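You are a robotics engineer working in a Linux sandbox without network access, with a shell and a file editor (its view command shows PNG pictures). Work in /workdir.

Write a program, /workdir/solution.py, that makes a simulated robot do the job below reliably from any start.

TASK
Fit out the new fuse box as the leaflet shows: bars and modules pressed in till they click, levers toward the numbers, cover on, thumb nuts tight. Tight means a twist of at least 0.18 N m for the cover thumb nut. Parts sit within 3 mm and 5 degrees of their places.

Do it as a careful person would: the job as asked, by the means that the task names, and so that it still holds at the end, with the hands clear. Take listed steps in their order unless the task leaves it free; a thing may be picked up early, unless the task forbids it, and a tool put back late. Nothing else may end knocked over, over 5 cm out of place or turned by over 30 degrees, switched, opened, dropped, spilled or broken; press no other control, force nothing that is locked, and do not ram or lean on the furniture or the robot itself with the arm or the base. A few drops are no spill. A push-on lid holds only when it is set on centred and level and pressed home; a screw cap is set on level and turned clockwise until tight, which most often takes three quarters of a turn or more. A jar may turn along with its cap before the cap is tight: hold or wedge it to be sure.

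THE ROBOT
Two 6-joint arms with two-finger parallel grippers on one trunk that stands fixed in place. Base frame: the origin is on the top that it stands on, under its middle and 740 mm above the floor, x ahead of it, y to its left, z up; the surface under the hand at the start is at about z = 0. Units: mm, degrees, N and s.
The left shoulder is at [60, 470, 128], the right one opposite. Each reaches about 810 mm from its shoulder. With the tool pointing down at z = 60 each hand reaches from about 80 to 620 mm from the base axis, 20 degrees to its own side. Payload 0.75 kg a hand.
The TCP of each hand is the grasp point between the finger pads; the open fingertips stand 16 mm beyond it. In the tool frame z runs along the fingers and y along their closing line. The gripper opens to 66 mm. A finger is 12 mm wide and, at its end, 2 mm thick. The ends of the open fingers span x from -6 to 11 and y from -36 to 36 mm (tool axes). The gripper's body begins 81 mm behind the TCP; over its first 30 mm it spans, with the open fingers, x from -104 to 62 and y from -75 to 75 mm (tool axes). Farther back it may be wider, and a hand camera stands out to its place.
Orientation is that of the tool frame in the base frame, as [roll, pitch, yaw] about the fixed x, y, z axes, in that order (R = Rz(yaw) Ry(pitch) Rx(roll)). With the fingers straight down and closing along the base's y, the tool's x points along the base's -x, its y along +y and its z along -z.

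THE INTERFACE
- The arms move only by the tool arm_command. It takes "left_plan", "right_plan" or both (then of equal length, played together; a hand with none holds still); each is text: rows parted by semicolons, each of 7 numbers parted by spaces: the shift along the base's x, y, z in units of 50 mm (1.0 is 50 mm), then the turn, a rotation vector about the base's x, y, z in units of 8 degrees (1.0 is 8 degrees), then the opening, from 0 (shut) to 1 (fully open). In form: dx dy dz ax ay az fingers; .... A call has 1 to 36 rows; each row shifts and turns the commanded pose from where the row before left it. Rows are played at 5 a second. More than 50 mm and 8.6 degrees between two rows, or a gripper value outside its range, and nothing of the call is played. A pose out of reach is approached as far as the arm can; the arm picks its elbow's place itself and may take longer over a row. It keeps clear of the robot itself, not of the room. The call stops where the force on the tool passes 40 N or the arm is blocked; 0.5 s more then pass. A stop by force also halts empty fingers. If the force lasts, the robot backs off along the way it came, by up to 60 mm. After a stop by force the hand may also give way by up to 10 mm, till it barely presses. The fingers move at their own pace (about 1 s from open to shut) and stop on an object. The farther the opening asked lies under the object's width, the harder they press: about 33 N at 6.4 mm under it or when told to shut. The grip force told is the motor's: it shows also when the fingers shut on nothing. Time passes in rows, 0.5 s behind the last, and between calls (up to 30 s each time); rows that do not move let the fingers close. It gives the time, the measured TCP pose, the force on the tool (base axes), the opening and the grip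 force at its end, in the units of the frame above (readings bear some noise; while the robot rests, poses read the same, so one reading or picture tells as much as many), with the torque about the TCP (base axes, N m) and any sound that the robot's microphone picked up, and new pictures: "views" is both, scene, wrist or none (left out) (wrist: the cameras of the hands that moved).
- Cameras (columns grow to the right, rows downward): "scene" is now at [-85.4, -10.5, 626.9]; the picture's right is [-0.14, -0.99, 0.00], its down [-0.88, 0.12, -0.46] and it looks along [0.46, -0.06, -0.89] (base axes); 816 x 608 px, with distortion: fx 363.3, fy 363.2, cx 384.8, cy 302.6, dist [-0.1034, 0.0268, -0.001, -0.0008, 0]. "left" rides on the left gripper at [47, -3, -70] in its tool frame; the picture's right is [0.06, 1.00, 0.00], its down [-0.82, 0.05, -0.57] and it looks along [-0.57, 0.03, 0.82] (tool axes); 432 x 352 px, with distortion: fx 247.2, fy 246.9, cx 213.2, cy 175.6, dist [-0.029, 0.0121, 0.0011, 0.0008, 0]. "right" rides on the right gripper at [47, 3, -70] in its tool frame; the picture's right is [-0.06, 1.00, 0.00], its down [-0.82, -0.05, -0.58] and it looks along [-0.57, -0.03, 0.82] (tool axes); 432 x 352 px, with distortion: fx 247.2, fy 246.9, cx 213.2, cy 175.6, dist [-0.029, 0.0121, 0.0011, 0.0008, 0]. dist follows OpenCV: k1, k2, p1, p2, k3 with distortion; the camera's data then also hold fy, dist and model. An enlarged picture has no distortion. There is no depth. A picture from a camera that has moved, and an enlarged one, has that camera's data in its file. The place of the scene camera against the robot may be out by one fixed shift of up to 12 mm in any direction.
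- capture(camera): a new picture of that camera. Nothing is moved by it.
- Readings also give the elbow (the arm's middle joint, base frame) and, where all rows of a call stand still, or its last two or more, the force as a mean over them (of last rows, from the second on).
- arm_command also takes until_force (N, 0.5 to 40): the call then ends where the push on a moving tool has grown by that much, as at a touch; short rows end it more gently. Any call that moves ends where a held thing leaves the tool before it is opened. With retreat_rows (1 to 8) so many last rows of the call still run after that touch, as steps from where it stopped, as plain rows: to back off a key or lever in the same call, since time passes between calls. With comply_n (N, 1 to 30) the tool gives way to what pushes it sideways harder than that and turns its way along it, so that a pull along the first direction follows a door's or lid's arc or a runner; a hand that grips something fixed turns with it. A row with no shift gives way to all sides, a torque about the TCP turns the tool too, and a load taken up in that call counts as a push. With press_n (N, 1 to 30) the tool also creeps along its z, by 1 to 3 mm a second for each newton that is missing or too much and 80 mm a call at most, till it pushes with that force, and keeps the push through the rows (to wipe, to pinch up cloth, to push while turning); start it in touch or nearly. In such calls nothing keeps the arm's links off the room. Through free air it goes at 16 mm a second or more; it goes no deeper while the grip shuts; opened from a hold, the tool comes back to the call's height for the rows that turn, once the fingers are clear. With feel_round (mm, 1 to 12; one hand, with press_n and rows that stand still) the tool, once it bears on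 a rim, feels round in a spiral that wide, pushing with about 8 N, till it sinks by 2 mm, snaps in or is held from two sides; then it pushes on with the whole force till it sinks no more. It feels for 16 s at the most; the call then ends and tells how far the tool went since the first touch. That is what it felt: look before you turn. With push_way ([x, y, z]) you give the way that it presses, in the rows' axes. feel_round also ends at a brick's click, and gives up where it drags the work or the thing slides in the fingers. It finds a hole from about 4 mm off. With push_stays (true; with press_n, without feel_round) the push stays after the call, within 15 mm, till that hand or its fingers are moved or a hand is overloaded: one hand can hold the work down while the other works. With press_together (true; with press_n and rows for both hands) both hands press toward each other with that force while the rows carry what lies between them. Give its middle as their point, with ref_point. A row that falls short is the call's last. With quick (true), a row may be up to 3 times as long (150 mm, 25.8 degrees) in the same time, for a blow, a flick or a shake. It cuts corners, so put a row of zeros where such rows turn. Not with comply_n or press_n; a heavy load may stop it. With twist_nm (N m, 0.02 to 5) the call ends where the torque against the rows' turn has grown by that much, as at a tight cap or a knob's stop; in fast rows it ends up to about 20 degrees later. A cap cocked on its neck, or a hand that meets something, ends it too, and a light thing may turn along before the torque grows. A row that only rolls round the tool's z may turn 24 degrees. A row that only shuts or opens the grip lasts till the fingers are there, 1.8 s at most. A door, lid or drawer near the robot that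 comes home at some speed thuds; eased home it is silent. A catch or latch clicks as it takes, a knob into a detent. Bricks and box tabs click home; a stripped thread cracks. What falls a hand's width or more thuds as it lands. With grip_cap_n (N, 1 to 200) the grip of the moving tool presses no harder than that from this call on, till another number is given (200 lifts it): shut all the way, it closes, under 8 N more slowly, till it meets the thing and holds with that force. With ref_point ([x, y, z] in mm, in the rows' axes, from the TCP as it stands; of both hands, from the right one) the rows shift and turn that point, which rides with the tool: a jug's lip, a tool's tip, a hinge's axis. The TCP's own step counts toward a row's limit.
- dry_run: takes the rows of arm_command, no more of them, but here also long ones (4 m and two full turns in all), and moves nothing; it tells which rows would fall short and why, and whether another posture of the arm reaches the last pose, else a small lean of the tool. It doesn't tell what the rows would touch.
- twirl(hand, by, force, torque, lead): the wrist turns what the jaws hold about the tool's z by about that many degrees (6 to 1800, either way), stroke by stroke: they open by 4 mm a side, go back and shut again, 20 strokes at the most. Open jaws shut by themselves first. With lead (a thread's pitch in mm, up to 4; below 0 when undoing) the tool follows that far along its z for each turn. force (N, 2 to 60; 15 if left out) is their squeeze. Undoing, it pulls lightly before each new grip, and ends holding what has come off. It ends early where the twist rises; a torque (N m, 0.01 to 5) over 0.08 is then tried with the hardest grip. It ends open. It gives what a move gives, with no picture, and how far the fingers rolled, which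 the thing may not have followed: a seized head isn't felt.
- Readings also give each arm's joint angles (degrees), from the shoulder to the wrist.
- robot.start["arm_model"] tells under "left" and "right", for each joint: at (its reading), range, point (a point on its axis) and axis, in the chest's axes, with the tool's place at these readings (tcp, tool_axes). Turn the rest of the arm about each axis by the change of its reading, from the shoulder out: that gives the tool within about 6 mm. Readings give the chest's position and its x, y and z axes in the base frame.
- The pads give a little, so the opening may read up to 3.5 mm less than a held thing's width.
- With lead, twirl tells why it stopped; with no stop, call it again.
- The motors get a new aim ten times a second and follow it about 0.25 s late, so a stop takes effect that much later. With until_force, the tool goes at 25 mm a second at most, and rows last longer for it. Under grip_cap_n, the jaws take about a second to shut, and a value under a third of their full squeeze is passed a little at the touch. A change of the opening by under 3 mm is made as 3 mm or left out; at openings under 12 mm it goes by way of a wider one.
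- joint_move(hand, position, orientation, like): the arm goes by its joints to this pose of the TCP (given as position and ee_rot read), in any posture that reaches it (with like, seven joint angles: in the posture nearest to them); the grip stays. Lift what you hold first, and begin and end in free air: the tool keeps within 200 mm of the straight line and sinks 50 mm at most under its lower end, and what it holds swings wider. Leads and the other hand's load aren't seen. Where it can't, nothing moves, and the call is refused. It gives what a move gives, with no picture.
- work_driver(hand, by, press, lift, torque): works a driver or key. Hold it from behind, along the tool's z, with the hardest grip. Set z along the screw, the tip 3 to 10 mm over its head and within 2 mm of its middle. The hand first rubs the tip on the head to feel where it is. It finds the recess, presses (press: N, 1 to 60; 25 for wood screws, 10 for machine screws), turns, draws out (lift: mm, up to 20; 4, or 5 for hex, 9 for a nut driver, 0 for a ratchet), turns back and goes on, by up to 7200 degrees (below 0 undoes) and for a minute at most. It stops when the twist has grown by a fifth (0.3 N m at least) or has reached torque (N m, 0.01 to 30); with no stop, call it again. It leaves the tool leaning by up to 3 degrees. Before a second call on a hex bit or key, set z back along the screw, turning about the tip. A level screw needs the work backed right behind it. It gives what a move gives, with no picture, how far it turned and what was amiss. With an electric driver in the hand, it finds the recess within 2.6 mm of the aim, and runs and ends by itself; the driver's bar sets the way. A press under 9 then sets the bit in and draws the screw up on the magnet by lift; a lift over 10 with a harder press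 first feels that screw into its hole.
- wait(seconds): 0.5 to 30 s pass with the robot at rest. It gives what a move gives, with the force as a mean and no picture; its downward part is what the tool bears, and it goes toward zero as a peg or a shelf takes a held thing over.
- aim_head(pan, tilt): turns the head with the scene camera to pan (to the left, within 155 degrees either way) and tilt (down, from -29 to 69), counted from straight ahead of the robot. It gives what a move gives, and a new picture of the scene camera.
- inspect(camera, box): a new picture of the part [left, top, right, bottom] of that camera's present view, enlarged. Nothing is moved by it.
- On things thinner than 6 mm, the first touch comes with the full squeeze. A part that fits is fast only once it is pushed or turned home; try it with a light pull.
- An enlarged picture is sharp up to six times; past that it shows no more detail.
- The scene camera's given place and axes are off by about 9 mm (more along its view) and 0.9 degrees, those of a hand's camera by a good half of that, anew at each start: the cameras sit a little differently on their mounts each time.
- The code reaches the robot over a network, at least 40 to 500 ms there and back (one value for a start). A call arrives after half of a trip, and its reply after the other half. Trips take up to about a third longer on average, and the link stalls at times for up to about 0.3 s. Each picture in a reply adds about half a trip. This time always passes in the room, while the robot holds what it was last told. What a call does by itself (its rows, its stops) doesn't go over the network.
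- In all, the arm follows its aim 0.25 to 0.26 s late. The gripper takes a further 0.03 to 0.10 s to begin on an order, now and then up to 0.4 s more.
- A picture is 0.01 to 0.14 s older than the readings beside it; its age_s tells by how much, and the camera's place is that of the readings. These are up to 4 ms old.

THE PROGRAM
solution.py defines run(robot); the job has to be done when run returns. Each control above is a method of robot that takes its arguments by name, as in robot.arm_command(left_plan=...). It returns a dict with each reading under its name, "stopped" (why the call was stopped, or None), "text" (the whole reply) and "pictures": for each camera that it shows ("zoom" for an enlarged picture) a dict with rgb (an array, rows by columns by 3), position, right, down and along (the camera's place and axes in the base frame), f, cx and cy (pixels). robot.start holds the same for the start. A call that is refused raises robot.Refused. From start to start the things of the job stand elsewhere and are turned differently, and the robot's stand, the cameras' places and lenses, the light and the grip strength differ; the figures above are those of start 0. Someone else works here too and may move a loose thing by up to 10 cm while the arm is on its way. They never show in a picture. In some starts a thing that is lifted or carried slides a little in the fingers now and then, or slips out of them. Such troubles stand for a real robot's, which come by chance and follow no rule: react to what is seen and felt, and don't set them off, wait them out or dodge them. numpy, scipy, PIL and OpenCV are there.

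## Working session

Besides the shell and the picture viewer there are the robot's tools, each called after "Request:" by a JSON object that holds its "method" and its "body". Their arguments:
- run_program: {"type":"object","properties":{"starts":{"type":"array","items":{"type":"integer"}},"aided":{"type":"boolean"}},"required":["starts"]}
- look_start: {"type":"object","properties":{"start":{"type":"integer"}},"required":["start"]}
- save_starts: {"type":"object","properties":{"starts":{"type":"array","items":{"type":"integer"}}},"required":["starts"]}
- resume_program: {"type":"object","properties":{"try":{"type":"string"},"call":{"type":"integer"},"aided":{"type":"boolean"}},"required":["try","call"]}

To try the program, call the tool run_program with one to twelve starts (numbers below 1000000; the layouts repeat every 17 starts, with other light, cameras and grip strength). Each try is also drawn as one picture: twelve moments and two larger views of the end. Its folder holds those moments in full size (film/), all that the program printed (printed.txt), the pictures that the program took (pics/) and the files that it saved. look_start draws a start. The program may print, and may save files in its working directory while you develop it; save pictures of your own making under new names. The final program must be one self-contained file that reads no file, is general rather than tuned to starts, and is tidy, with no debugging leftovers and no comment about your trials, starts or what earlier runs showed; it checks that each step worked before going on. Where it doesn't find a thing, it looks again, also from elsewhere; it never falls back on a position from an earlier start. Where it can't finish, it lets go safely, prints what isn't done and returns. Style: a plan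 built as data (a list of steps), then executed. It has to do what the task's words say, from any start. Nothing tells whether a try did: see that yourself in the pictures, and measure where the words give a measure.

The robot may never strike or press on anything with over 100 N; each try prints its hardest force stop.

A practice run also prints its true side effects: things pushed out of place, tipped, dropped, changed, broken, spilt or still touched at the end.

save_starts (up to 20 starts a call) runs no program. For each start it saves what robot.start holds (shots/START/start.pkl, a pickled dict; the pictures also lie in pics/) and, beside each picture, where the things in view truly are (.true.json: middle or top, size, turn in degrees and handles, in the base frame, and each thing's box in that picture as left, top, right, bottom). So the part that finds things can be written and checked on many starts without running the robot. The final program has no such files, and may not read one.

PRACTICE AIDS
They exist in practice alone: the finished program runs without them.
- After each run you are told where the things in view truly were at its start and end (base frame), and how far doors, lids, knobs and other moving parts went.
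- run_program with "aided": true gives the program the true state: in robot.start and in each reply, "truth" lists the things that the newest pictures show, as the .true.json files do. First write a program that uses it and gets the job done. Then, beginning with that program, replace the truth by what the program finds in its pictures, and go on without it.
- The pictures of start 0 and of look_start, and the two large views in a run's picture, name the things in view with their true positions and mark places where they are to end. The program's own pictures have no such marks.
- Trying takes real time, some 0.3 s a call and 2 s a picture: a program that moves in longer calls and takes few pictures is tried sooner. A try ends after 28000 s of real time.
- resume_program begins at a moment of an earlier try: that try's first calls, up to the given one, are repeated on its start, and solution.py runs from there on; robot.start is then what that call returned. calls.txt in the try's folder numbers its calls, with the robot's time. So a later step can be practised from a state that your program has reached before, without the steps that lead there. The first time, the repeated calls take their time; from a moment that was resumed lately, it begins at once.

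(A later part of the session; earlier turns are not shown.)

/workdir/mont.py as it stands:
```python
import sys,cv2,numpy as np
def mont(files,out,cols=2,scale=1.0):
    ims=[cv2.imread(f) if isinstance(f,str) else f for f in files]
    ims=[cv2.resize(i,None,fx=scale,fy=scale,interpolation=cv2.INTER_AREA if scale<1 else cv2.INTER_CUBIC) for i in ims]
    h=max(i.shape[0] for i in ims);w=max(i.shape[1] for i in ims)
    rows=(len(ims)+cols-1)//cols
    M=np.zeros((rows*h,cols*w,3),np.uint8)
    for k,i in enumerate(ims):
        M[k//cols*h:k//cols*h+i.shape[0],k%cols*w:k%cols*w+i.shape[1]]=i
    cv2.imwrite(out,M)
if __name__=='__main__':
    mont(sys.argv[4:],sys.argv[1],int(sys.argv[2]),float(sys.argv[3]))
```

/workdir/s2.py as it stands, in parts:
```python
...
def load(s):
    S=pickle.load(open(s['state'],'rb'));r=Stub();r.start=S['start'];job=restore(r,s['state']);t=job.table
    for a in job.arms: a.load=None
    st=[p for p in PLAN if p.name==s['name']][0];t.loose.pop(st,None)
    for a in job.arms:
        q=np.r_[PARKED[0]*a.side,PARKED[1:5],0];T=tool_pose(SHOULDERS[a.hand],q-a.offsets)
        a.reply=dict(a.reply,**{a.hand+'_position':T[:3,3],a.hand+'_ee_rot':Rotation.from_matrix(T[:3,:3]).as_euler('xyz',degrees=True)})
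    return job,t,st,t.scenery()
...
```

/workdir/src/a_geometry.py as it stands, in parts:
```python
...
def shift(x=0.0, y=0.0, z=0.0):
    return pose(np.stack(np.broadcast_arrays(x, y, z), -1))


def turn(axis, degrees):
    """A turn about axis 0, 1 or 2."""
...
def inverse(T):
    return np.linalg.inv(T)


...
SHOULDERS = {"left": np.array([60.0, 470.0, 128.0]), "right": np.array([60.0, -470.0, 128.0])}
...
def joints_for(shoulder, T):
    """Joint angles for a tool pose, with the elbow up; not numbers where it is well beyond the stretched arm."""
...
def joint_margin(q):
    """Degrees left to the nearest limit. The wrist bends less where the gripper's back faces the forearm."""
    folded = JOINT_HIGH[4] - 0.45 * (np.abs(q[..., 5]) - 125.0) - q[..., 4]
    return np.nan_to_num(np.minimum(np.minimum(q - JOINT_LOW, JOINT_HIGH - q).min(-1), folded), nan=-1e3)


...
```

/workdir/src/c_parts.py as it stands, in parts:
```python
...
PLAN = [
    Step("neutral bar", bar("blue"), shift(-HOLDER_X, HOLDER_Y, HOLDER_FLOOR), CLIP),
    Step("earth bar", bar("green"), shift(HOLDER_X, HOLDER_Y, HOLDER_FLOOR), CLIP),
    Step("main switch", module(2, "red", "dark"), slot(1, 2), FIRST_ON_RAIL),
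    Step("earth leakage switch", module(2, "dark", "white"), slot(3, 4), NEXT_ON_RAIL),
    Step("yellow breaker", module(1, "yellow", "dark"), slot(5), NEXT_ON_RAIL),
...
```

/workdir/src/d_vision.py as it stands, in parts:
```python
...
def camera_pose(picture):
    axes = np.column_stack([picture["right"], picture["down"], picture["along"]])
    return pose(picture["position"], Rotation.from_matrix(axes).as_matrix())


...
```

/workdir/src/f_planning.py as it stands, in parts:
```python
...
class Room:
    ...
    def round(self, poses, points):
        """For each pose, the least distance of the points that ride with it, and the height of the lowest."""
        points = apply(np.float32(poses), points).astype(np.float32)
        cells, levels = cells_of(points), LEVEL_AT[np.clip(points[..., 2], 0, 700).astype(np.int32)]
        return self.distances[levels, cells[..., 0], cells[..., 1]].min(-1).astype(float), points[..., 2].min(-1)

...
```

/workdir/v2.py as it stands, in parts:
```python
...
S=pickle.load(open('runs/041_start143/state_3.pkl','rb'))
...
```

```bash
cd /workdir && d=runs/053_start164; sed -n 555,606p $d/calls.txt | awk '{printf "%s:%s:%s ", $1,$2,substr($4,1,3)}'; echo; ls $d/pics | grep png | awk -F_ '$1>600 && $1<665' | tr '\n' ' '; cat sheet.py; cat v2.py; cat dev_full.py; cat lib.py
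```

```text
555:699.4:ins 556:700.0:ins 557:704.1:arm 558:704.2:ins 559:706.5:arm 560:707.7:arm 561:707.9:ins 562:709.6:arm 563:709.7:ins 564:711.2:arm 565:711.4:ins 566:713.8:arm 567:713.9:ins 568:715.5:arm 569:715.6:ins 570:723.3:arm 571:723.5:ins 572:725.1:arm 573:725.2:ins 574:727.4:arm 575:727.5:ins 576:729.2:arm 577:729.3:ins 578:732.1:arm 579:732.2:ins 580:734.1:arm 581:735.1:arm 582:735.2:ins 583:737.1:arm 584:738.1:arm 585:738.2:ins 586:739.6:arm 587:740.9:arm 588:742.0:arm 589:742.1:ins 590:743.3:arm 591:749.6:arm 592:749.7:ins 593:752.0:arm 594:752.1:ins 595:753.8:arm 596:753.9:ins 597:755.4:arm 598:755.5:ins 599:757.2:arm 600:757.3:ins 601:759.0:arm 602:759.1:ins 603:760.6:arm 604:764.0:arm 605:764.1:ins 606:764.3:ins 
601_zoom.png 603_zoom.png 606_zoom.png 608_zoom.png 610_zoom.png 613_zoom.png 615_zoom.png 617_zoom.png 619_zoom.png 621_zoom.png 623_zoom.png 625_zoom.png 628_zoom.png 631_zoom.png 635_zoom.png 638_zoom.png 641_zoom.png 643_zoom.png 645_zoom.png 647_zoom.png 649_zoom.png 652_zoom.png 653_zoom.png 654_zoom.png 655_zoom.png 656_zoom.png 657_zoom.png 658_zoom.png 659_zoom.png 660_zoom.png 661_zoom.png 662_zoom.png 663_zoom.png 664_zoom.png import sys,cv2,glob,numpy as np,os
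sys.path.insert(0,'/workdir')
from mont import mont
def sheet(run,nums,out,cols=5,w=400):
    ims=[]
    for n in nums:
        for f in sorted(glob.glob(f'/workdir/runs/{run}/pics/{n:03d}_*.png')):
            i=cv2.imread(f);i=cv2.resize(i,(w,int(w*i.shape[0]/i.shape[1])),interpolation=cv2.INTER_AREA)
            cv2.putText(i,str(n),(5,18),0,0.6,(0,0,255),2);ims.append(i)
    mont(ims,out,cols,1.0);print(len(ims))
if __name__=='__main__':
    nums=eval(sys.argv[2]);sheet(sys.argv[1],nums,sys.argv[3],int(sys.argv[4]) if len(sys.argv)>4 else 5,int(sys.argv[5]) if len(sys.argv)>5 else 400)
from lib import *
import json
S=pickle.load(open('runs/041_start143/state_3.pkl','rb'))
def pic(run,n):
    j=json.load(open(f'runs/{run}/pics/{n:03d}_zoom.json'));j={k:np.array(v) for k,v in j.items()};j['rgb']=cv2.imread(f'runs/{run}/pics/{n:03d}_zoom.png')[:,:,::-1].copy();return View(j,camera_pose(j))
if __name__=='__main__':
  ims=[]
  mount=S['arms'][1]['mount'];g=[g for g in NUT.grips if g.seat_cost==0][0]
  for run,ns in (('045_start153',(1048,1050,1052,1054,1056,1058)),('045_start155',(1035,1037,1039,1041,1043,1045,1048))):
    v=pic(run,ns[0]);tool=v.T@inverse(mount);sh=NUT.shape;oth=[(fingers(24),tool)]
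    T=sight(v,sh,tool@inverse(g.T),spreads(4,2.5,3.5,1,1,0.2,axes=tool),oth,8).T;print(difference(inverse(tool)@T,inverse(g.T)));ih=inverse(tool)@T;seen=as_seen(v,sh,T,oth)
    for n in ns[1:]:
        v=pic(run,n);tool=v.T@inverse(mount);oth=[(fingers(24),tool)];T=tool@ih
        kept, slid = (np.linalg.inv(swayed(apply(tool, FINGER_END), T, spreads(*errors, axes=tool))) for errors in (np.array([0.6, 0.5, 0.6, 0.4, 0.7, 0.4]), (3.5, 0.6, 3.5, 0.8, 7, 0.8)))
        near=fit_edges(v,seen,T,kept,oth,(3,2,2))
        for k in range(3 if n==ns[-1] else 1):
            far=sight(v,seen,T,slid,oth,2 if near.quality>0.45 else 5)
            q=[fit_edges(v,sh,P,spreads(.5,.5,.5,.5,.5,.5),oth,(2,2)).quality for P in (near.T,far.T)]
            print(n,'%.2f %.2f'%(near.quality,far.quality),difference(inverse(tool)@near.T,ih),difference(inverse(tool)@far.T,ih),np.round(q,2))
    ims+=[draw(v,[(sh,P)],5,40,oth,r=20) for P in (T,near.T,far.T)]
  mont(ims,'view/a.png',3,1)
import sys; sys.path.insert(0,'/workdir')
from lib import *
import traceback
def run(robot):
    robot=Spy(robot);t0=time.time()
    try:
        job=Job(robot);job.prepare();save(job,'prep')
        for T in job.table.leaflets:
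            if job.table.view.shows(job.table.view.project(T[:3,3]),0): note('leaflet',view=job.table.look(apply(T,LEAFLET.shape.vertices)))
        for k,st in enumerate(PLAN):
            job.carry_out(st);save(job,str(k))
            t=robot.truth()
            if 'base' in t and st.name in t: note('TRUTH',st.name,difference(inverse(t['base'])@t[st.name],st.seat),t['base'][:2,3])
        job.finish();print('DONE cpu %.0f real %.0f'%(time.process_time(),time.time()-t0))
    except Exception: note('FAILED',traceback.format_exc());print(traceback.format_exc()[-120:])
"""dev: load the sources into one namespace"""
import os;os.environ['OPENBLAS_NUM_THREADS']='1'
import glob,pickle,time,sys
for f in sorted(glob.glob('/workdir/src/*.py')): exec(compile(open(f).read(),f,'exec'))
from mont import mont
cv2.setNumThreads(1)
np.set_printoptions(suppress=True,linewidth=2000,precision=2)
def draw(view,things,scale=2,crop=None,others=(),r=12):
    im=cv2.resize(view.rgb[:,:,::-1],None,fx=scale,fy=scale,interpolation=cv2.INTER_CUBIC)
    for k,(sh,T) in enumerate(things):
        o=Outline(view,sh,T,[t for t in things if t[1] is not T]+list(others),5000)
        for u,v in (o.pixels+0.5)*scale-0.5: cv2.circle(im,(int(u*16),int(v*16)),r,[(255,0,255),(0,255,0),(255,128,0),(0,0,255)][k%4],-1,cv2.LINE_AA,4)
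    if crop is not None:
        sh,T=things[0];uv=view.project(apply(T,sh.vertices))*scale;a=np.maximum(uv.min(0)-crop,0).astype(int);b=(uv.max(0)+crop).astype(int)
        im=im[a[1]:b[1],a[0]:b[0]]
    return im
def oldlog(s): return pickle.load(open(sorted(glob.glob(f'/workdir/runs/0[01]?_start{s}/log.pkl'))[-1],'rb'))
KINDS={s.name:s.kind for s in PLAN}
TN={'neutral terminal bar':['neutral bar'],'earth terminal bar':['earth bar'],'main switch':['main switch'],'earth leakage switch':['earth leakage switch'],'blank module':['blank module'],'fuse box cover':['cover'],
    'circuit breaker':[c+' breaker' for c in ('yellow','blue','orange','green','purple')],'cover thumb nut':['first thumb nut','second thumb nut'],'fuse box base':['base'],'fuse box leaflet':['leaflet']}
KINDS['base']=BASE;KINDS['leaflet']=LEAFLET
def truth_poses(truth):
    out={};cnt={}
    for t in truth:
        if t['name'] not in TN: continue
        k=cnt.get(t['name'],0);cnt[t['name']]=k+1;n=TN[t['name']][k];kind=KINDS[n];x,y,z=t['centre'];yaw=t['yaw']
        if t['tilt']<45: T=shift(x,y,t['foot_top_z'][0])@turn(2,yaw)
        elif 'bar' in n: T=shift(x,y,z)@turn(2,yaw)@turn(0,90)@shift(z=-11.5)
        else: T=shift(x,y,z)@turn(2,yaw+180)@turn(1,-90)@shift(z=-t['size'][2]/2)
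        out[n]=T
    return out
class FakeRobot:
    def __init__(s,n):
        d=glob.glob(f'/workdir/runs/01[23]_start{n}')[0];s.S=pickle.load(open(d+'/survey.pkl','rb'));s.start=s.S['start'];s.big=cv2.imread(d+'/big.jpg')[:,:,::-1];s.n=0
        s.arms=[Arm(s,h) for h in('left','right')]
        for a in s.arms: a.reply=s.S['reply']
        s.truth=truth_poses(s.start['truth'])
    def inspect(s,camera,box):
        s.n+=1
        if box[2]-box[0]>800: return {'pictures':{'zoom':s.S['full']}}
        c=s.start['pictures']['scene'];Kb=s.S['Kb'];l,t,r,b=box
        p=cv2.undistortPoints(np.array([[[l,t],[r,t],[l,b],[r,b]]],float),np.array([[c['f'],0,c['cx']],[0,c['f'],c['cy']],[0,0,1]]),c['dist'],P=Kb)[:,0] if 0 else cv2.undistortPoints(np.array([[l,t],[r,t],[l,b],[r,b]],float)[:,None],np.array([[c['f'],0,c['cx']],[0,c['f'],c['cy']],[0,0,1]]),c['dist'],P=Kb)[:,0]
        lo,hi=p.min(0),p.max(0);k=816/(hi-lo)[0]
        im=cv2.warpAffine(s.big,np.array([[k,0,-lo[0]*k],[0,k,-lo[1]*k]]),(816,606))
        return {'pictures':{'zoom':dict(s.S['full'],rgb=im,f=Kb[0,0]*k,cx=(Kb[0,2]-lo[0])*k,cy=(Kb[1,2]-lo[1])*k)}}
SURV=[34,36,38,40,41,42,44,47,48,50]
NOTE={'n':0,'robot':None,'quiet':False}
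def note(*a,view=None,draw=None,**k):
    NOTE['n']+=1;r=NOTE['robot']
    line=' '.join(('%.2f'%x if isinstance(x,float) else str(np.round(x,1)) if isinstance(x,np.ndarray) else str(x)) for x in a)
    if r is None:
        if not NOTE['quiet']: print(line)
        return
    with open('log.txt','a') as f: f.write('%d c%d t%.0f %s\n'%(NOTE['n'],r.calls,r.time,line))
    if view is not None:
        cv2.imwrite('n%04d.jpg'%NOTE['n'],globals()['draw'](view,draw or [],2,r=12),[cv2.IMWRITE_JPEG_QUALITY,85])
        pickle.dump(dict(png=cv2.imencode('.png',view.rgb)[1],f=view.f,centre=view.centre,T=view.T,poses=[T for _,T in draw or []]),open('n%04d.pkl'%NOTE['n'],'wb'))
def noted(path):
    d=pickle.load(open(path,'rb'));v=View(dict(rgb=cv2.imdecode(d['png'],1),f=d['f'],cx=d['centre'][0],cy=d['centre'][1]),d['T']);return v,d['poses']
class Spy:
    """counts calls, keeps truth"""
    def __init__(s,robot): s._r=robot;s.calls=0;s.time=robot.start.get('time_s',0);s.start=robot.start;s.Refused=robot.Refused;NOTE['robot']=s
    def __getattr__(s,n):
        def call(**k):
            out=getattr(s._r,n)(**k);s.calls+=1;s.time=out.get('time_s',s.time)
            if 'text' in out and n!='inspect':
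                with open('replies.txt','a') as f: f.write('c%d %s %s\n%s\n'%(s.calls,n,{a:(b if not isinstance(b,str) else b.count(';')+1) for a,b in k.items()},out['text']))
            return out
        return call
    def truth(s,cam='scene'): return truth_poses(s.capture(camera=cam).get('truth',[]))
def save(job,tag):
    t=job.table;r=NOTE['robot']
    S=dict(arms=[dict(offsets=a.offsets,shoulder=a.shoulder,mount=a.mount,read_mount=a.read_mount,drift=a.drift,opening=a.opening,lead=a.lead,reply={k:v for k,v in a.reply.items() if k!='pictures'},
        caught=a.caught,load=a.load and (PLAN.index(a.load.step),vars(a.load.grip),a.load.in_hand)) for a in job.arms],start=r.start,
        table=dict(correction=t.correction,base=t.base,leaflets=t.leaflets,clutter=t.clutter,pan=t.pan,tilt=t.tilt,pans=t.pans),loose={PLAN.index(s):T for s,T in t.loose.items()},seated=[PLAN.index(s) for s in t.seated],
        calls=r.calls,seen_base=getattr(job,'seen_base',None))
    pickle.dump(S,open(f'state_{tag}.pkl','wb'));note('STATE',tag,'call',r.calls)
def restore(robot,path):
    S=pickle.load(open(path,'rb'));robot.start=S['start'];robot.calls=S['calls'];job=Job(robot)
    for a,d in zip(job.arms,S['arms']):
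        a.__dict__.update(d)
        if d['load']: st=PLAN[d['load'][0]];a.load=Load(st,Grip(**d['load'][1]),d['load'][2],st.kind.shape)
    job.table.__dict__.update(S['table']);job.table.loose={PLAN[k]:T for k,T in S['loose'].items()};job.table.seated=[PLAN[k] for k in S['seated']];job.seen_base=S['seen_base']
    return job
```

```bash
cd /workdir && python sheet.py 053_start164 "range(633,655)" view/a.png 4 400; python - <<'E'
from lib import *
import json
from v2 import S
mount=S['arms'][1]['read_mount']
for n in (638,641,643,645,647,649):
    j=json.load(open(f'runs/053_start164/pics/{n:03d}_zoom.json'));j={k:np.array(v) for k,v in j.items()}
    T=camera_pose(j)@inverse(mount);q=joints_for(SHOULDERS['right'],T);print(n,T[:3,3],T[:3,2],q,joint_margin(q))
E
grep -n "def joint_margin" -B25 -A12 src/a_geometry.py; grep -n "def park" -A25 src/*.py
```

```text
10
638 [ 327.84 -175.41  160.55] [-0.01  0.05 -1.  ] [ 46.55   7.12  94.09   2.4   76.77 132.55] 35.44737695794191
641 [ 329.94 -175.41   96.09] [-0.    0.05 -1.  ] [ 46.51  10.95 101.71   2.18  65.41 132.7 ] 35.299480948537564
643 [ 328.83 -175.58   78.07] [-0.01  0.05 -1.  ] [ 46.52  12.26 103.6    2.43  62.34 132.18] 35.820751509828796
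645 [ 328.9  -175.27   67.41] [-0.    0.05 -1.  ] [ 46.57  13.11 104.64   2.42  60.28 132.67] 35.32990337105281
647 [ 328.62 -175.17   67.1 ] [-0.    0.05 -1.  ] [ 46.64  13.09 104.74   2.36  60.15 132.83] 35.16518695933297
649 [ 328.5  -174.16  151.22] [-0.01  0.05 -1.  ] [ 46.56   7.75  95.07   2.51  75.19 132.76] 35.242194528595405
122-    """Frames after each of the six joints, and the tool's."""
123-    q = np.moveaxis(np.asarray(q, float), -1, 0)
124-    steps = [pose(shoulder) @ turn(2, q[0]), turn(1, q[1]), shift(ELBOW_OFFSET, 0, UPPER_ARM) @ turn(1, q[2]),
125-             turn(2, q[3]), shift(z=FOREARM) @ turn(1, q[4]), turn(2, q[5]), shift(z=HAND_LENGTH)]
126-    return list(itertools.accumulate(steps, np.matmul))
127-
128-
129-def tool_pose(shoulder, q):
130-    return joint_frames(shoulder, q)[-1]
131-
132-
133-def joints_for(shoulder, T):
134-    """Joint angles for a tool pose, with the elbow up; not numbers where it is well beyond the stretched arm."""
135-    wrist = T[..., :3, 3] - HAND_LENGTH * T[..., :3, 2] - shoulder
136-    upper, far = np.hypot(UPPER_ARM, ELBOW_OFFSET), size(wrist)
137-    far = np.where(far < upper + FOREARM + 8, np.clip(far, 10, upper + FOREARM - 0.001), np.nan)
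138-    line = np.arctan2(size(wrist[..., :2]), wrist[..., 2])
139-    first = line - np.arccos((upper ** 2 + far ** 2 - FOREARM ** 2) / (2 * upper * far))
140-    second = line + np.arccos((FOREARM ** 2 + far ** 2 - upper ** 2) / (2 * FOREARM * far))
141-    waist, lift = np.arctan2(wrist[..., 1], wrist[..., 0]), first - np.arctan2(ELBOW_OFFSET, UPPER_ARM)
142-    M = turn(1, -np.degrees(second)) @ turn(2, -np.degrees(waist)) @ T
143-    return np.degrees(np.stack([waist, lift, second - lift, np.arctan2(M[..., 1, 2], M[..., 0, 2]),
144-                                np.arccos(np.clip(M[..., 2, 2], -1, 1)), np.arctan2(M[..., 2, 1], -M[..., 2, 0])], -1))
145-
146-
147:def joint_margin(q):
148-    """Degrees left to the nearest limit. The wrist bends less where the gripper's back faces the forearm."""
149-    folded = JOINT_HIGH[4] - 0.45 * (np.abs(q[..., 5]) - 125.0) - q[..., 4]
150-    return np.nan_to_num(np.minimum(np.minimum(q - JOINT_LOW, JOINT_HIGH - q).min(-1), folded), nan=-1e3)
151-
152-
153-def wrist_reach(q):
154-    """The level distance from the shoulder to the wrist."""
155-    lift, forearm = np.radians(q[..., 1]), np.radians(q[..., 1] + q[..., 2])
156-    return UPPER_ARM * np.sin(lift) + ELBOW_OFFSET * np.cos(lift) + FOREARM * np.sin(forearm)
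src/g_table.py:17:def park(arms, room=None):
src/g_table.py-18-    """Folds the arms up and back, out of the head's sight. Without a map they draw straight back first."""
src/g_table.py-19-    for arm in arms:
src/g_table.py-20-        start = arm.joints
src/g_table.py-21-        parked = np.r_[PARKED[0] * arm.side, PARKED[1:5], np.clip(start[5], -100, 100)]
src/g_table.py-22-        if np.abs(start - parked)[:5].max() > 8:
src/g_table.py-23-            back = np.r_[start[0], -25, 95, 0, 75, start[5]]
src/g_table.py-24-            arm.follow(passage(arm, room, parked) if room else joint_steps(arm.shoulder, [start, back, parked]), 0)
src/g_table.py-25-
src/g_table.py-26-
src/g_table.py-27-class Table:
src/g_table.py-28-    """The poses of the base, the leaflets and the loose parts, and the heights of all else."""
src/g_table.py-29-
src/g_table.py-30-    def __init__(self, robot, arms):
src/g_table.py-31-        self.robot, self.arms = robot, arms
src/g_table.py-32-        self.correction = np.eye(4)
src/g_table.py-33-        self.base, self.leaflets, self.loose, self.seated = None, [], {}, []
src/g_table.py-34-        self.clutter = np.zeros(MAP_SHAPE, np.float32)
src/g_table.py-35-        self.view, (self.pan, self.tilt) = None, robot.start["head pan, tilt"]
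src/g_table.py-36-        self.pans = (self.pan, 42.0, -42.0)
src/g_table.py-37-
src/g_table.py-38-    @property
src/g_table.py-39-    def box(self):
src/g_table.py-40-        """The base with the parts that are seated on it, as one shape."""
src/g_table.py-41-        return assembly(tuple(self.seated))
src/g_table.py-42-
```

View /workdir/view/a.png

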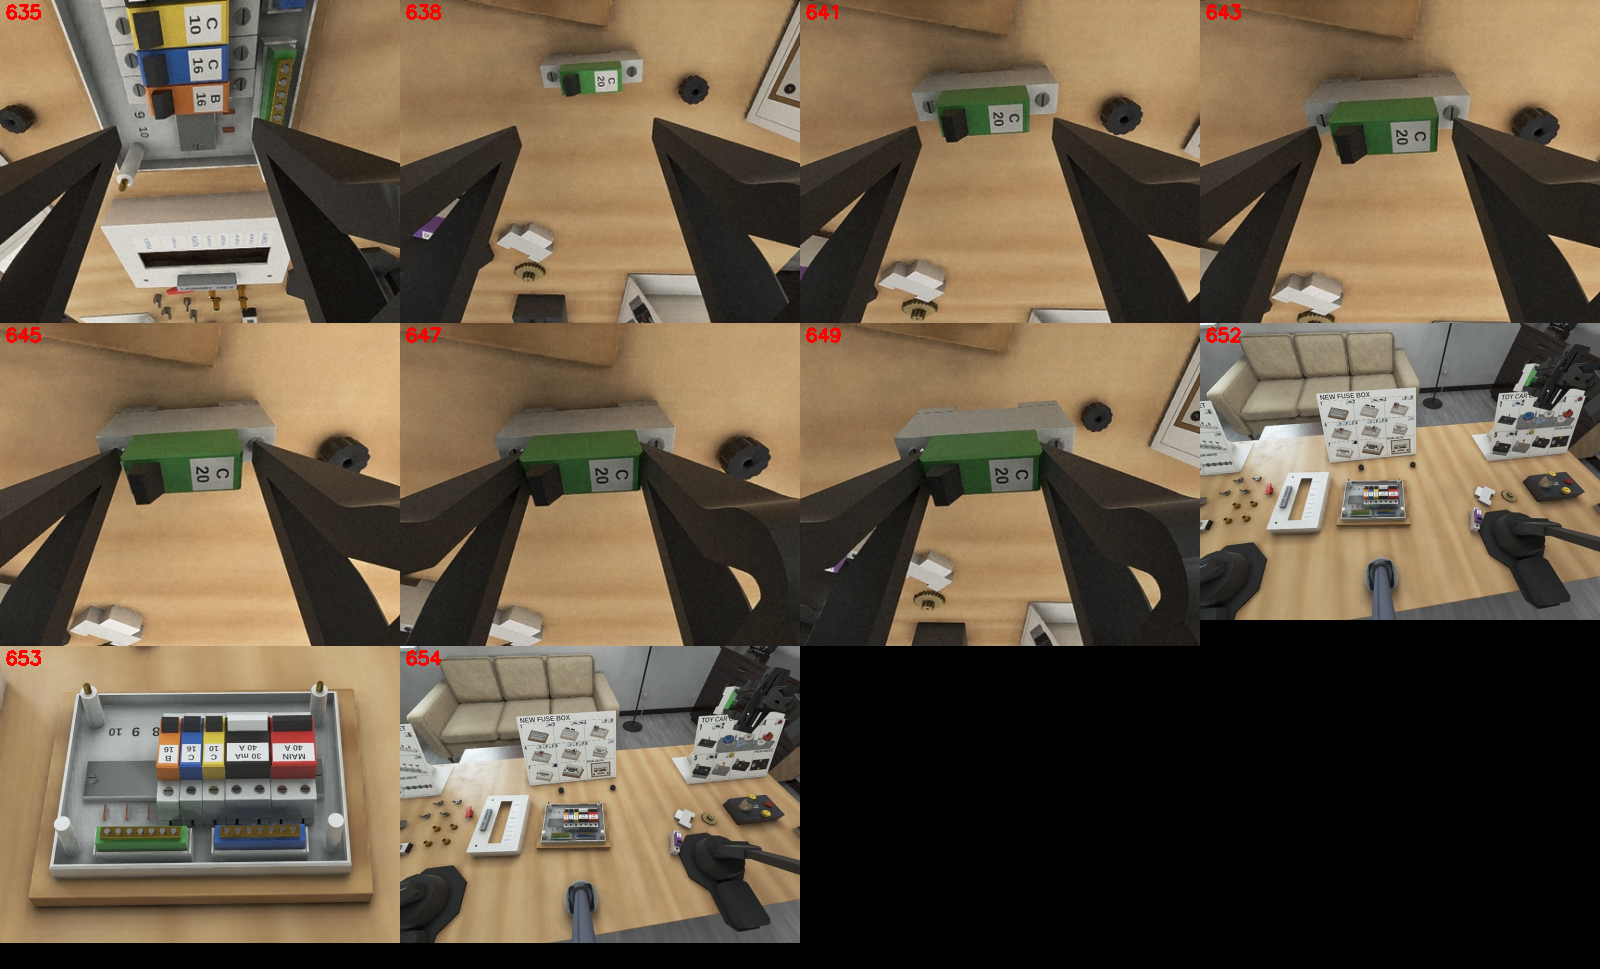

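```bash
cd /workdir && grep -n "class Fastening" -A48 src/c_parts.py; grep -n "^SHOULDERS\|^UPPER_ARM\|^JOINT_\|FOREARM =" src/a_geometry.py; python - <<'E'
from lib import *
st=[s for s in PLAN if s.name=='green breaker'][0];way=st.fastening
base=shift(263,-1,0)@turn(2,83.5)
for nm in ('orange breaker','green breaker'):
  st=[s for s in PLAN if s.name==nm][0]
  for g in st.kind.grips:
    if not np.isfinite(g.seat_cost): continue
    out=[]
    for x,z in ((0,0),(0,40),(0,way.over),(way.beside,way.over),(way.beside,way.over+12),(way.beside*.7,way.stages[0])):
        T=base@shift(x,0,z)@st.seat@g.T;q=joints_for(SHOULDERS['right'],T);out.append(joint_margin(q))
    print(nm,g.seat_cost,np.round(out,1),joints_for(SHOULDERS['right'],base@st.seat@g.T),T[:3,2])
E
```

```text
247:class Fastening:
248-    """How a part comes home. The heights count from its seat."""
249-    action: str
250-    over: float  # it passes over the other parts
251-    stages: tuple  # it is lined up
252-    guided: float  # it is within its guides
253-    resting: float  # it bears on its catch, seat or thread
254-    beside: float = 0.0  # how far aside it comes down, to keep off a neighbour
255-    dodge: float = 0.0  # how far it moves toward an end that has come down on something
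256-    perched: float = 0.0  # below this height only the tips of the studs can hold it up
257-    stroke: int = 0  # how far it is turned with each grip, given room
258-
259-
260-CLIP = Fastening("click_in", 50, (24, 12), 4.0, 3.0)
261-FIRST_ON_RAIL = Fastening("click_in", 60, (28, 15), 7.5, 5.0)
262-NEXT_ON_RAIL = Fastening("click_in", 82, (32, 15), 7.5, 5.0, beside=6.0)
263-LAY_ON = Fastening("lay_on", 60, (36, 23), 5.0, 0.0, dodge=1.2, perched=13.0)
264-SCREW_ON = Fastening("screw_on", 35, (22, 15), 7.0, 5.5, stroke=180)
265-PITCH, TWIST = 1.0, 0.25
266-
267-
268-@dataclass(eq=False)
269-class Step:
270-    """One part of the leaflet: its seat on the base, and how it is fastened there."""
271-    name: str
272-    kind: Kind
273-    seat: np.ndarray
274-    fastening: Fastening
275-
276-    def within_guides(self, T):
277-        """Whether the part, at this pose on the base, only has to be fastened."""
278-        off = min(difference(T, self.seat @ turn(2, np.array(self.kind.symmetries, float))), key=size)
279-        return size(off[:2]) < 3.5 and off[2] < self.fastening.guided + 1 and size(off[3:]) < 18
280-
281-
282-def slot(first, last=None):
283-    return shift(((first + (last or first)) / 2 - 5.5) * SLOT_PITCH, 0, FLOOR)
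284-
285-
286-PLAN = [
287-    Step("neutral bar", bar("blue"), shift(-HOLDER_X, HOLDER_Y, HOLDER_FLOOR), CLIP),
288-    Step("earth bar", bar("green"), shift(HOLDER_X, HOLDER_Y, HOLDER_FLOOR), CLIP),
289-    Step("main switch", module(2, "red", "dark"), slot(1, 2), FIRST_ON_RAIL),
290-    Step("earth leakage switch", module(2, "dark", "white"), slot(3, 4), NEXT_ON_RAIL),
291-    Step("yellow breaker", module(1, "yellow", "dark"), slot(5), NEXT_ON_RAIL),
292-    Step("blue breaker", module(1, "blue", "dark"), slot(6), NEXT_ON_RAIL),
293-    Step("orange breaker", module(1, "orange", "dark"), slot(7), NEXT_ON_RAIL),
294-    Step("green breaker", module(1, "green", "dark"), slot(8), NEXT_ON_RAIL),
295-    Step("purple breaker", module(1, "purple", "dark"), slot(9), NEXT_ON_RAIL),
114:SHOULDERS = {"left": np.array([60.0, 470.0, 128.0]), "right": np.array([60.0, -470.0, 128.0])}
115:UPPER_ARM, ELBOW_OFFSET, FOREARM, HAND_LENGTH = 300.0, 60.0, 300.0, 199.7
116:JOINT_AXES = (2, 1, 1, 2, 1, 2)
117:JOINT_LOW = np.array([-150.0, -75.0, 20.0, -115.0, 18.0, -168.0])
118:JOINT_HIGH = np.array([150.0, 70.0, 160.0, 115.0, 122.0, 168.0])
orange breaker 1.5 [29.2 27.2 15.6 10.3  3.4 26.6] [ 67.53  40.79  54.36   0.    84.85 -15.97] [ 0.  0. -1.]
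orange breaker 0.0 [ 4.2  4.2  4.2  2.8 -0.7  4. ] [ 67.33  39.06  57.48   0.    83.46 163.83] [ 0.  0. -1.]
orange breaker 9.5 [   -8.5 -1000.  -1000.  -1000.  -1000.  -1000. ] [ 68.99  64.08  11.52  -4.25 118.88 -16.09] [-0.03 -0.26 -0.97]
orange breaker 8.0 [  -14.6 -1000.  -1000.  -1000.  -1000.  -1000. ] [ 68.83  63.77  11.52  -4.31 119.17 163.7 ] [-0.03 -0.26 -0.97]
green breaker 1.5 [   24.     15.3    -8.5    -8.5 -1000.     14.3] [ 68.04  46.03  44.76   0.    89.21 -15.46] [ 0.  0. -1.]
green breaker 0.0 [  3.6   3.6  -3.1  -9.3 -10.3   3.5] [ 67.85  43.91  48.67   0.    87.42 164.35] [ 0.  0. -1.]
green breaker 9.5 [-1000. -1000. -1000. -1000. -1000. -1000.] [69.41   nan   nan   nan   nan   nan] [-0.03 -0.26 -0.97]
green breaker 8.0 [-1000. -1000. -1000. -1000. -1000. -1000.] [69.26   nan   nan   nan   nan   nan] [-0.03 -0.26 -0.97]
```

```bash
cd /workdir && cat > eps.py <<'E'
"""lists the episodes in which the head looked again during a self-contained run"""
import sys,glob,json,numpy as np
for run in sys.argv[1:]:
    rows=[]
    for f in glob.glob(f'{run}/pics/*_zoom.json'):
        j=json.load(open(f));rows.append((int(f.split('/')[-1].split('_')[0]),j['position'][2]>560 and j['position'][0]<0))
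    rows.sort();eps=[];prev=False
    for n,h in rows:
        if h and not prev: eps.append([n,n])
        if h: eps[-1][1]=n
        prev=h
    print(run,rows[-1][0],[tuple(e) for e in eps if e[0]>185])
E
python eps.py runs/052_start* runs/053_start*
```

```text
runs/052_start157 1242 [(254, 279), (350, 371), (705, 717), (953, 957)]
runs/052_start158 1076 [(740, 749)]
runs/052_start159 991 []
runs/052_start160 989 [(367, 388)]
runs/052_start161 996 []
runs/053_start162 1132 [(836, 840)]
runs/053_start163 1135 [(262, 287), (353, 374), (454, 474)]
runs/053_start164 785 [(203, 232), (585, 601), (652, 776)]
runs/053_start165 1008 [(872, 880)]
runs/053_start166 1109 []
```

```bash
cd /workdir && cat > eps2.py <<'E'
import sys,glob,cv2,numpy as np
from mont import mont
def row(run,a,k=4):
    fs=sorted(glob.glob(f'runs/{run}/pics/*_zoom.png'),key=lambda f:int(f.split('/')[-1].split('_')[0]));ns=[int(f.split('/')[-1].split('_')[0]) for f in fs];i=ns.index(a)
    out=[]
    for f,n in zip(fs[i-k:i+1],ns[i-k:i+1]):
        im=cv2.resize(cv2.imread(f),(380,300),interpolation=cv2.INTER_AREA);cv2.putText(im,f'{run[-3:]}:{n}',(5,18),0,0.6,(0,0,255),2);out.append(im)
    return out
if __name__=='__main__':
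    mont([im for r,a in eval(sys.argv[1]) for im in row(r,a)],sys.argv[2],5,1.0)
E
python eps2.py "[('052_start157',254),('052_start157',350),('052_start157',705),('052_start157',953),('052_start158',740),('052_start160',367)]" view/a.png
python eps2.py "[('053_start162',836),('053_start163',262),('053_start163',353),('053_start163',454),('053_start164',203),('053_start164',585),('053_start165',872)]" view/b.png
```

```text
(no output)
```

View /workdir/view/a.png

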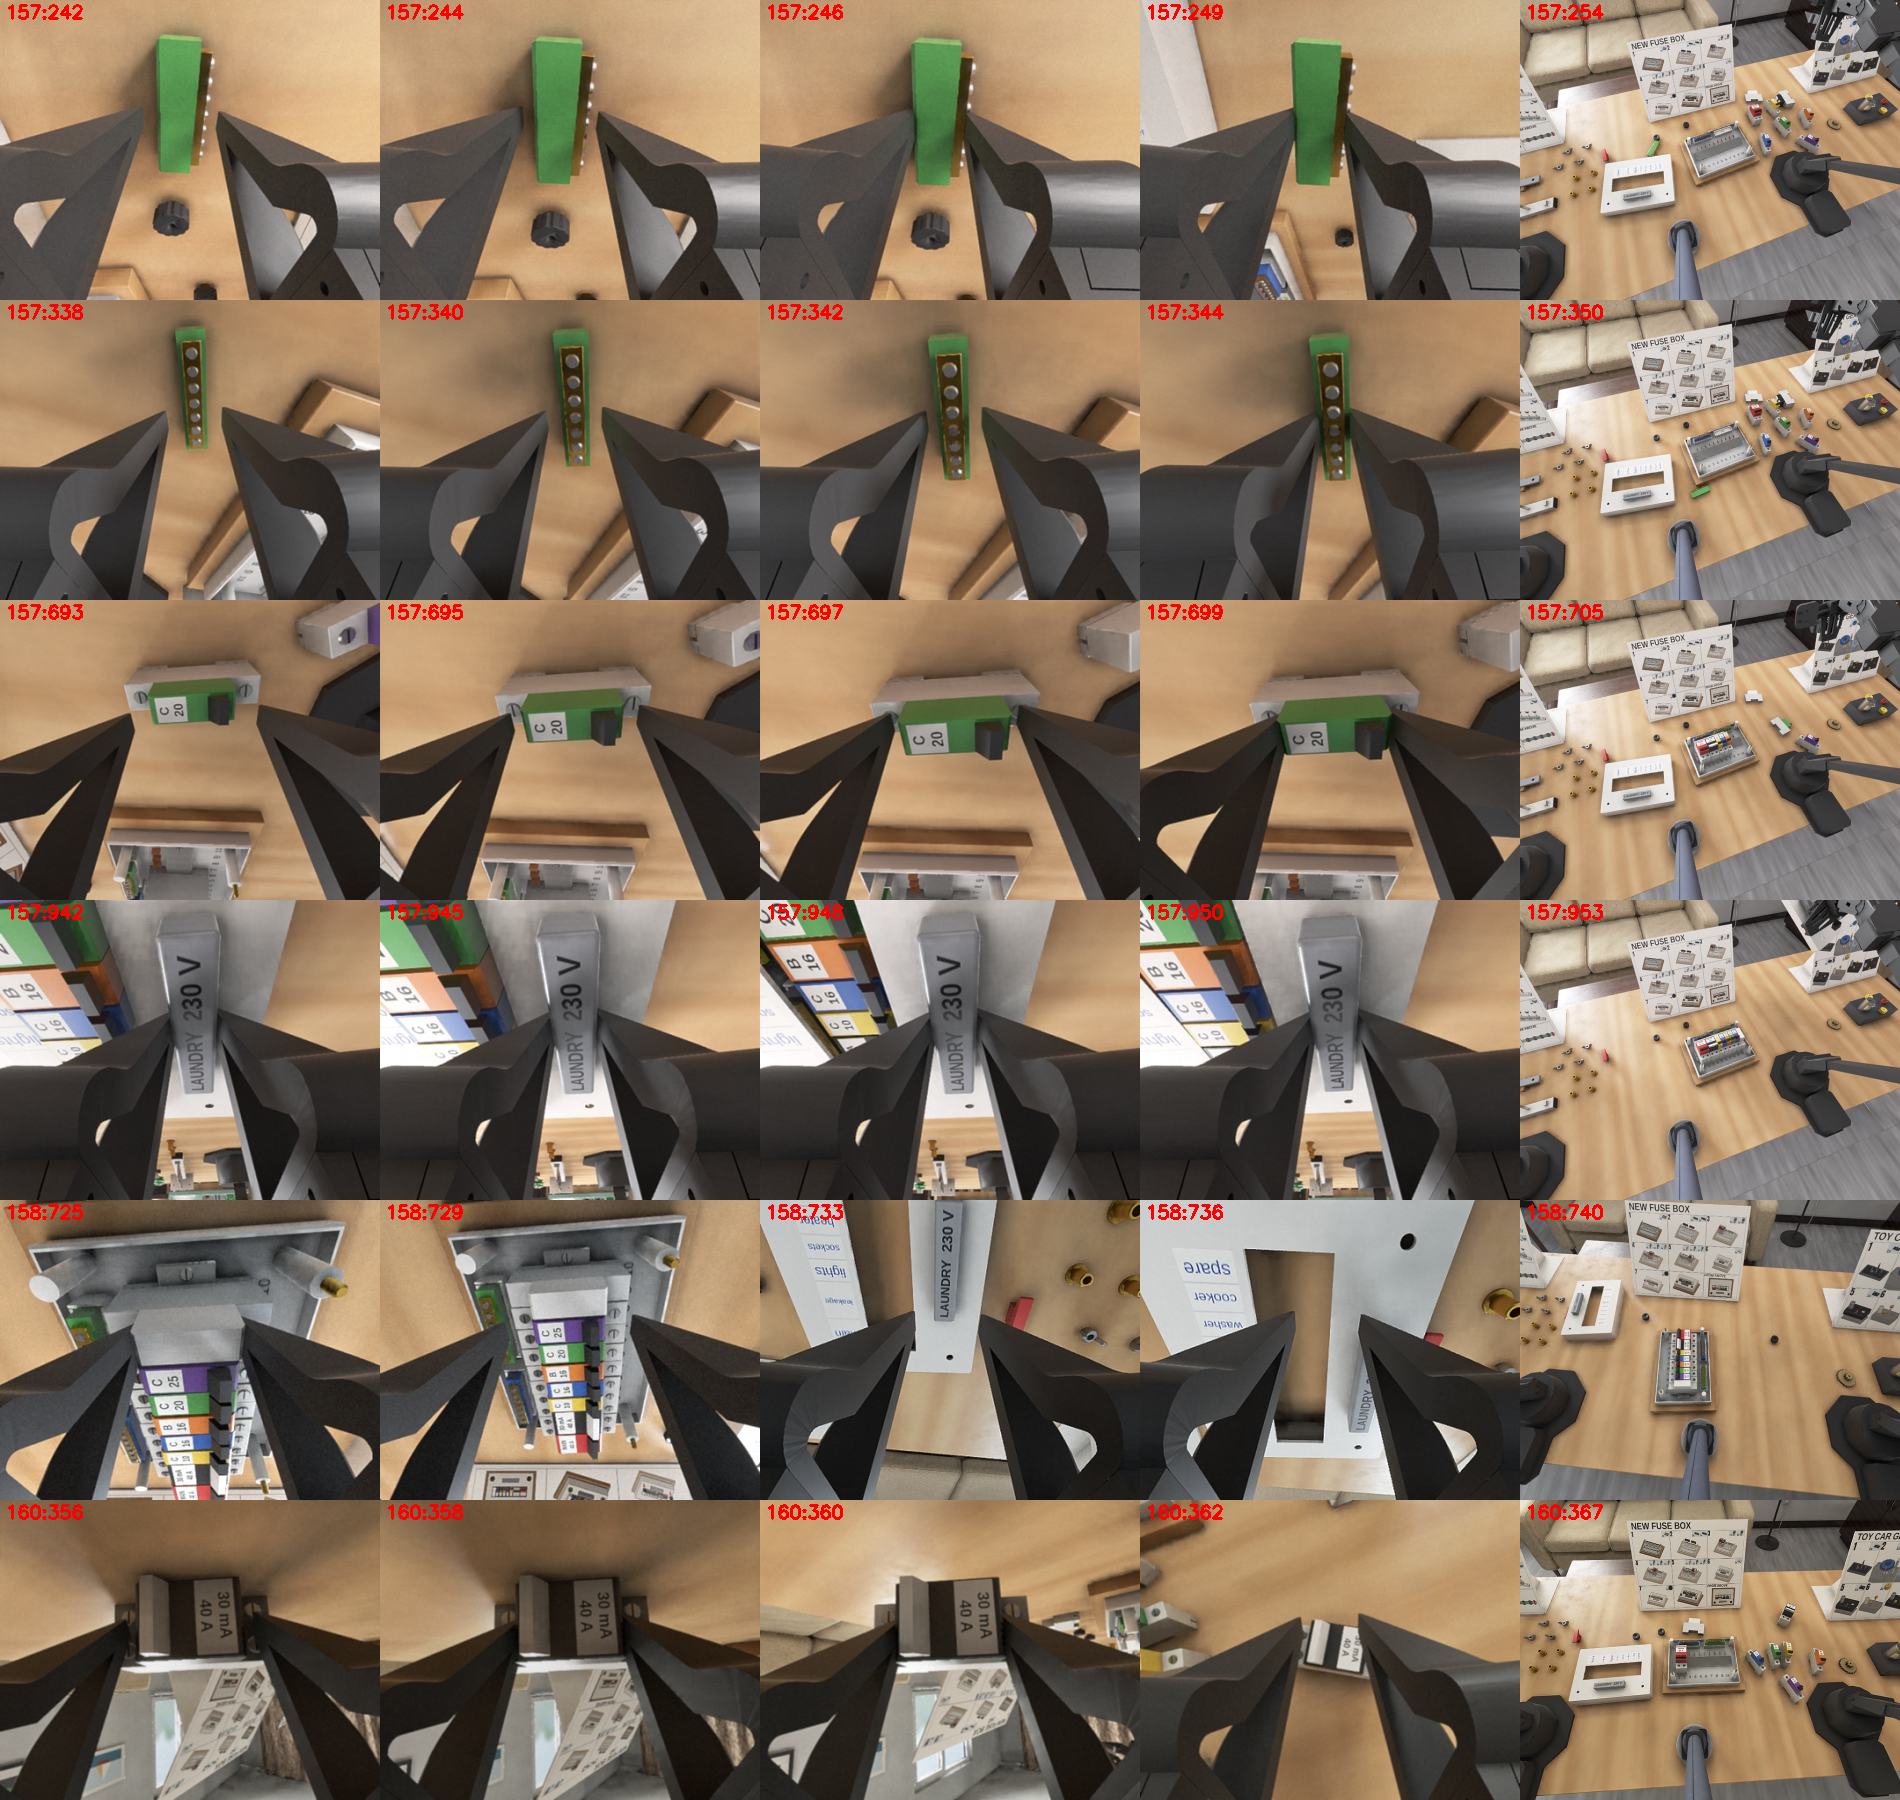

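View /workdir/view/b.png

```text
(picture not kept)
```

```bash
cd /workdir; python sheet.py 053_start162 "range(785,880)" view/a.png 8 240; python - <<'E'
from lib import *
import json
from v2 import S
for run,a,b,h in (('053_start162',785,880,0),('052_start157',900,1000,0)):
  mount=S['arms'][h]['read_mount'];print(run)
  for f in sorted(glob.glob(f'runs/{run}/pics/*_zoom.json'),key=lambda f:int(f.split('/')[-1].split('_')[0])):
    n=int(f.split('/')[-1].split('_')[0])
    if a<=n<b:
      j=json.load(open(f));j={k:np.array(v) for k,v in j.items()}
      T=camera_pose(j)@inverse(mount)
      if T[2,3]<200: print(n,np.round(T[:3,3],1),np.round(np.degrees(T[:2,2]),1),round(np.degrees(np.arctan2(T[1,0],T[0,0])),1))
E
```

```text
40
053_start162
787 [311.  -20.  103.4] [-1.9  0.7] 101.9
790 [309.8 -20.8 118.5] [-2.8  1.1] 101.6
792 [311.4 -19.2 118.3] [-2.7  1.3] 102.0
794 [311.3 -19.9 103.4] [-2.4  0.2] 102.1
797 [311.3 -20.2 103.5] [-2.4  0.3] 101.9
800 [311.7 -20.5 116. ] [-2.8  0.9] 101.7
802 [311.3 -20.5 103.5] [-2.7 -0. ] 102.0
805 [311.3 -20.6 103.3] [-2.6 -0.4] 101.9
808 [312.5 -21.4 118.3] [-2.6 -0. ] 101.8
810 [311.1 -20.6 103.4] [-2.5 -0.9] 101.9
813 [311.2 -21.  103.2] [-2.2 -0.9] 101.9
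816 [312.5 -22.7 116.1] [-2.9 -0.1] 101.7
818 [311.1 -21.2 103.2] [-2.2 -0.6] 101.6
822 [310.9 -20.7 104.2] [-2.8 -0.2] 101.9
825 [312.7 -23.7 115.7] [-2.8 -0. ] 101.8
827 [311.  -20.  109.2] [-3.4  1.1] 101.9
829 [311.8 -26.5 120.5] [-2.4 -1. ] 101.1
831 [310.2 -21.4 112.7] [-3.3  1.1] 101.9
833 [312.4 -24.1 107. ] [-1.7 -1.6] 102.2
842 [308.8 -12.9 163.6] [-0.3 -5. ] 102.4
844 [311.2 -11.8 127.6] [-0.6 -4.5] 102.4
846 [310.4 -13.8 116.7] [-0.7 -4.1] 102.3
848 [309.6 -14.4  93.2] [-0.7 -4.3] 103.0
851 [309.3 -15.2  92.2] [-0.6 -4.4] 102.9
855 [308.5 -13.7 138.1] [-0.7 -4.6] 103.0
860 [422.2 -40.1 111.4] [ 0.6 -3.7] -54.4
862 [428.7 -39.1  48.3] [ 0.4 -3.5] -53.9
864 [428.9 -40.5  30.8] [ 0.3 -3.5] -53.5
866 [427.8 -42.   19.2] [ 0.3 -3.5] -53.8
868 [427.7 -42.   19. ] [ 0.3 -3.5] -53.8
870 [428.3 -43.1  97.2] [-0.  -4.2] -54.5
872 [ 335.3 -118.3  144.5] [ 0.5 -3.2] -83.4
874 [ 334.5 -117.4  118.3] [ 0.7 -3. ] -83.1
876 [ 334.5 -119.1  109.6] [ 0.9 -3.3] -82.9
878 [ 334.5 -120.   100.3] [ 0.7 -3.7] -82.9
052_start157
901 [ 200.9 -213.8  122.8] [-2.9 17.6] -98.3
903 [ 200.1 -213.3  107.7] [-2.4 17.7] -98.9
906 [ 199.9 -214.   106.6] [-2.2 17. ] -98.7
909 [ 199.6 -214.3  106.4] [-2.2 16.9] -98.9
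913 [ 200.1 -211.9  122.8] [-2.2 15.6] -98.4
915 [ 198.3 -209.4  112.4] [-1.4 16.1] -97.9
918 [ 201.7 -215.2  123. ] [-2.9 17.1] -99.0
920 [ 200.  -214.1  120.8] [-2.6 17.6] -98.5
922 [ 200.5 -213.5  120.7] [-2.4 17.9] -98.6
924 [ 200.  -213.3  108. ] [-1.9 18.4] -98.6
927 [ 200.1 -214.3  106.2] [-2.3 17.5] -98.7
930 [ 199.1 -212.1  122.5] [-2.  15.8] -98.4
932 [ 198.8 -210.4  112.7] [-2.2 16. ] -98.5
935 [ 202.2 -215.   123.1] [-2.4 17.3] -98.8
937 [ 200.5 -214.7  120.9] [-3.2 18.1] -98.0
939 [ 200.  -213.   108.9] [-2.3 18.4] -98.6
942 [ 200.5 -214.8  105.9] [-2.9 17.9] -98.8
945 [ 199.8 -214.9  104.2] [-2.9 17.4] -98.6
948 [ 199.5 -212.   122.7] [-2.1 15.9] -98.4
950 [ 198.8 -211.2  112.6] [-2.1 16.5] -98.1
959 [ 196.6 -215.1  172.8] [-2.1 18.5] -97.2
962 [ 199.4 -213.7  158.2] [-3.3 18.8] -97.7
964 [ 200.4 -214.2  136.7] [-3.5 18.7] -97.5
966 [ 201.5 -214.7  124.1] [-3.5 18.7] -97.5
968 [ 200.1 -214.6  103.4] [-3.8 18.4] -98.5
971 [ 199.8 -214.3  103.9] [-3.6 18.2] -98.4
974 [ 200.2 -214.   127.6] [-2.6 18.5] -98.0
976 [ 199.8 -213.9  124.8] [-2.8 18.8] -98.0
978 [ 200.6 -213.1  109. ] [-2.8 19. ] -98.8
981 [ 200.  -213.6   99.7] [-2.4 18.5] -98.3
984 [ 199.3 -214.4   98.6] [-2.7 17.8] -97.7
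988 [ 199.7 -213.4  145.4] [-2.9 17.8] -96.5
991 [384.2  13.1  97.6] [-1.9  2.7] 82.3
993 [388.1  15.4  50.2] [-2.   2.9] 81.3
995 [386.4  13.8  32.1] [-2.   3.2] 81.3
997 [386.9  14.   23.1] [-1.6  3.7] 81.1
999 [387.2  14.1  23.8] [-1.7  3.8] 81.1
```

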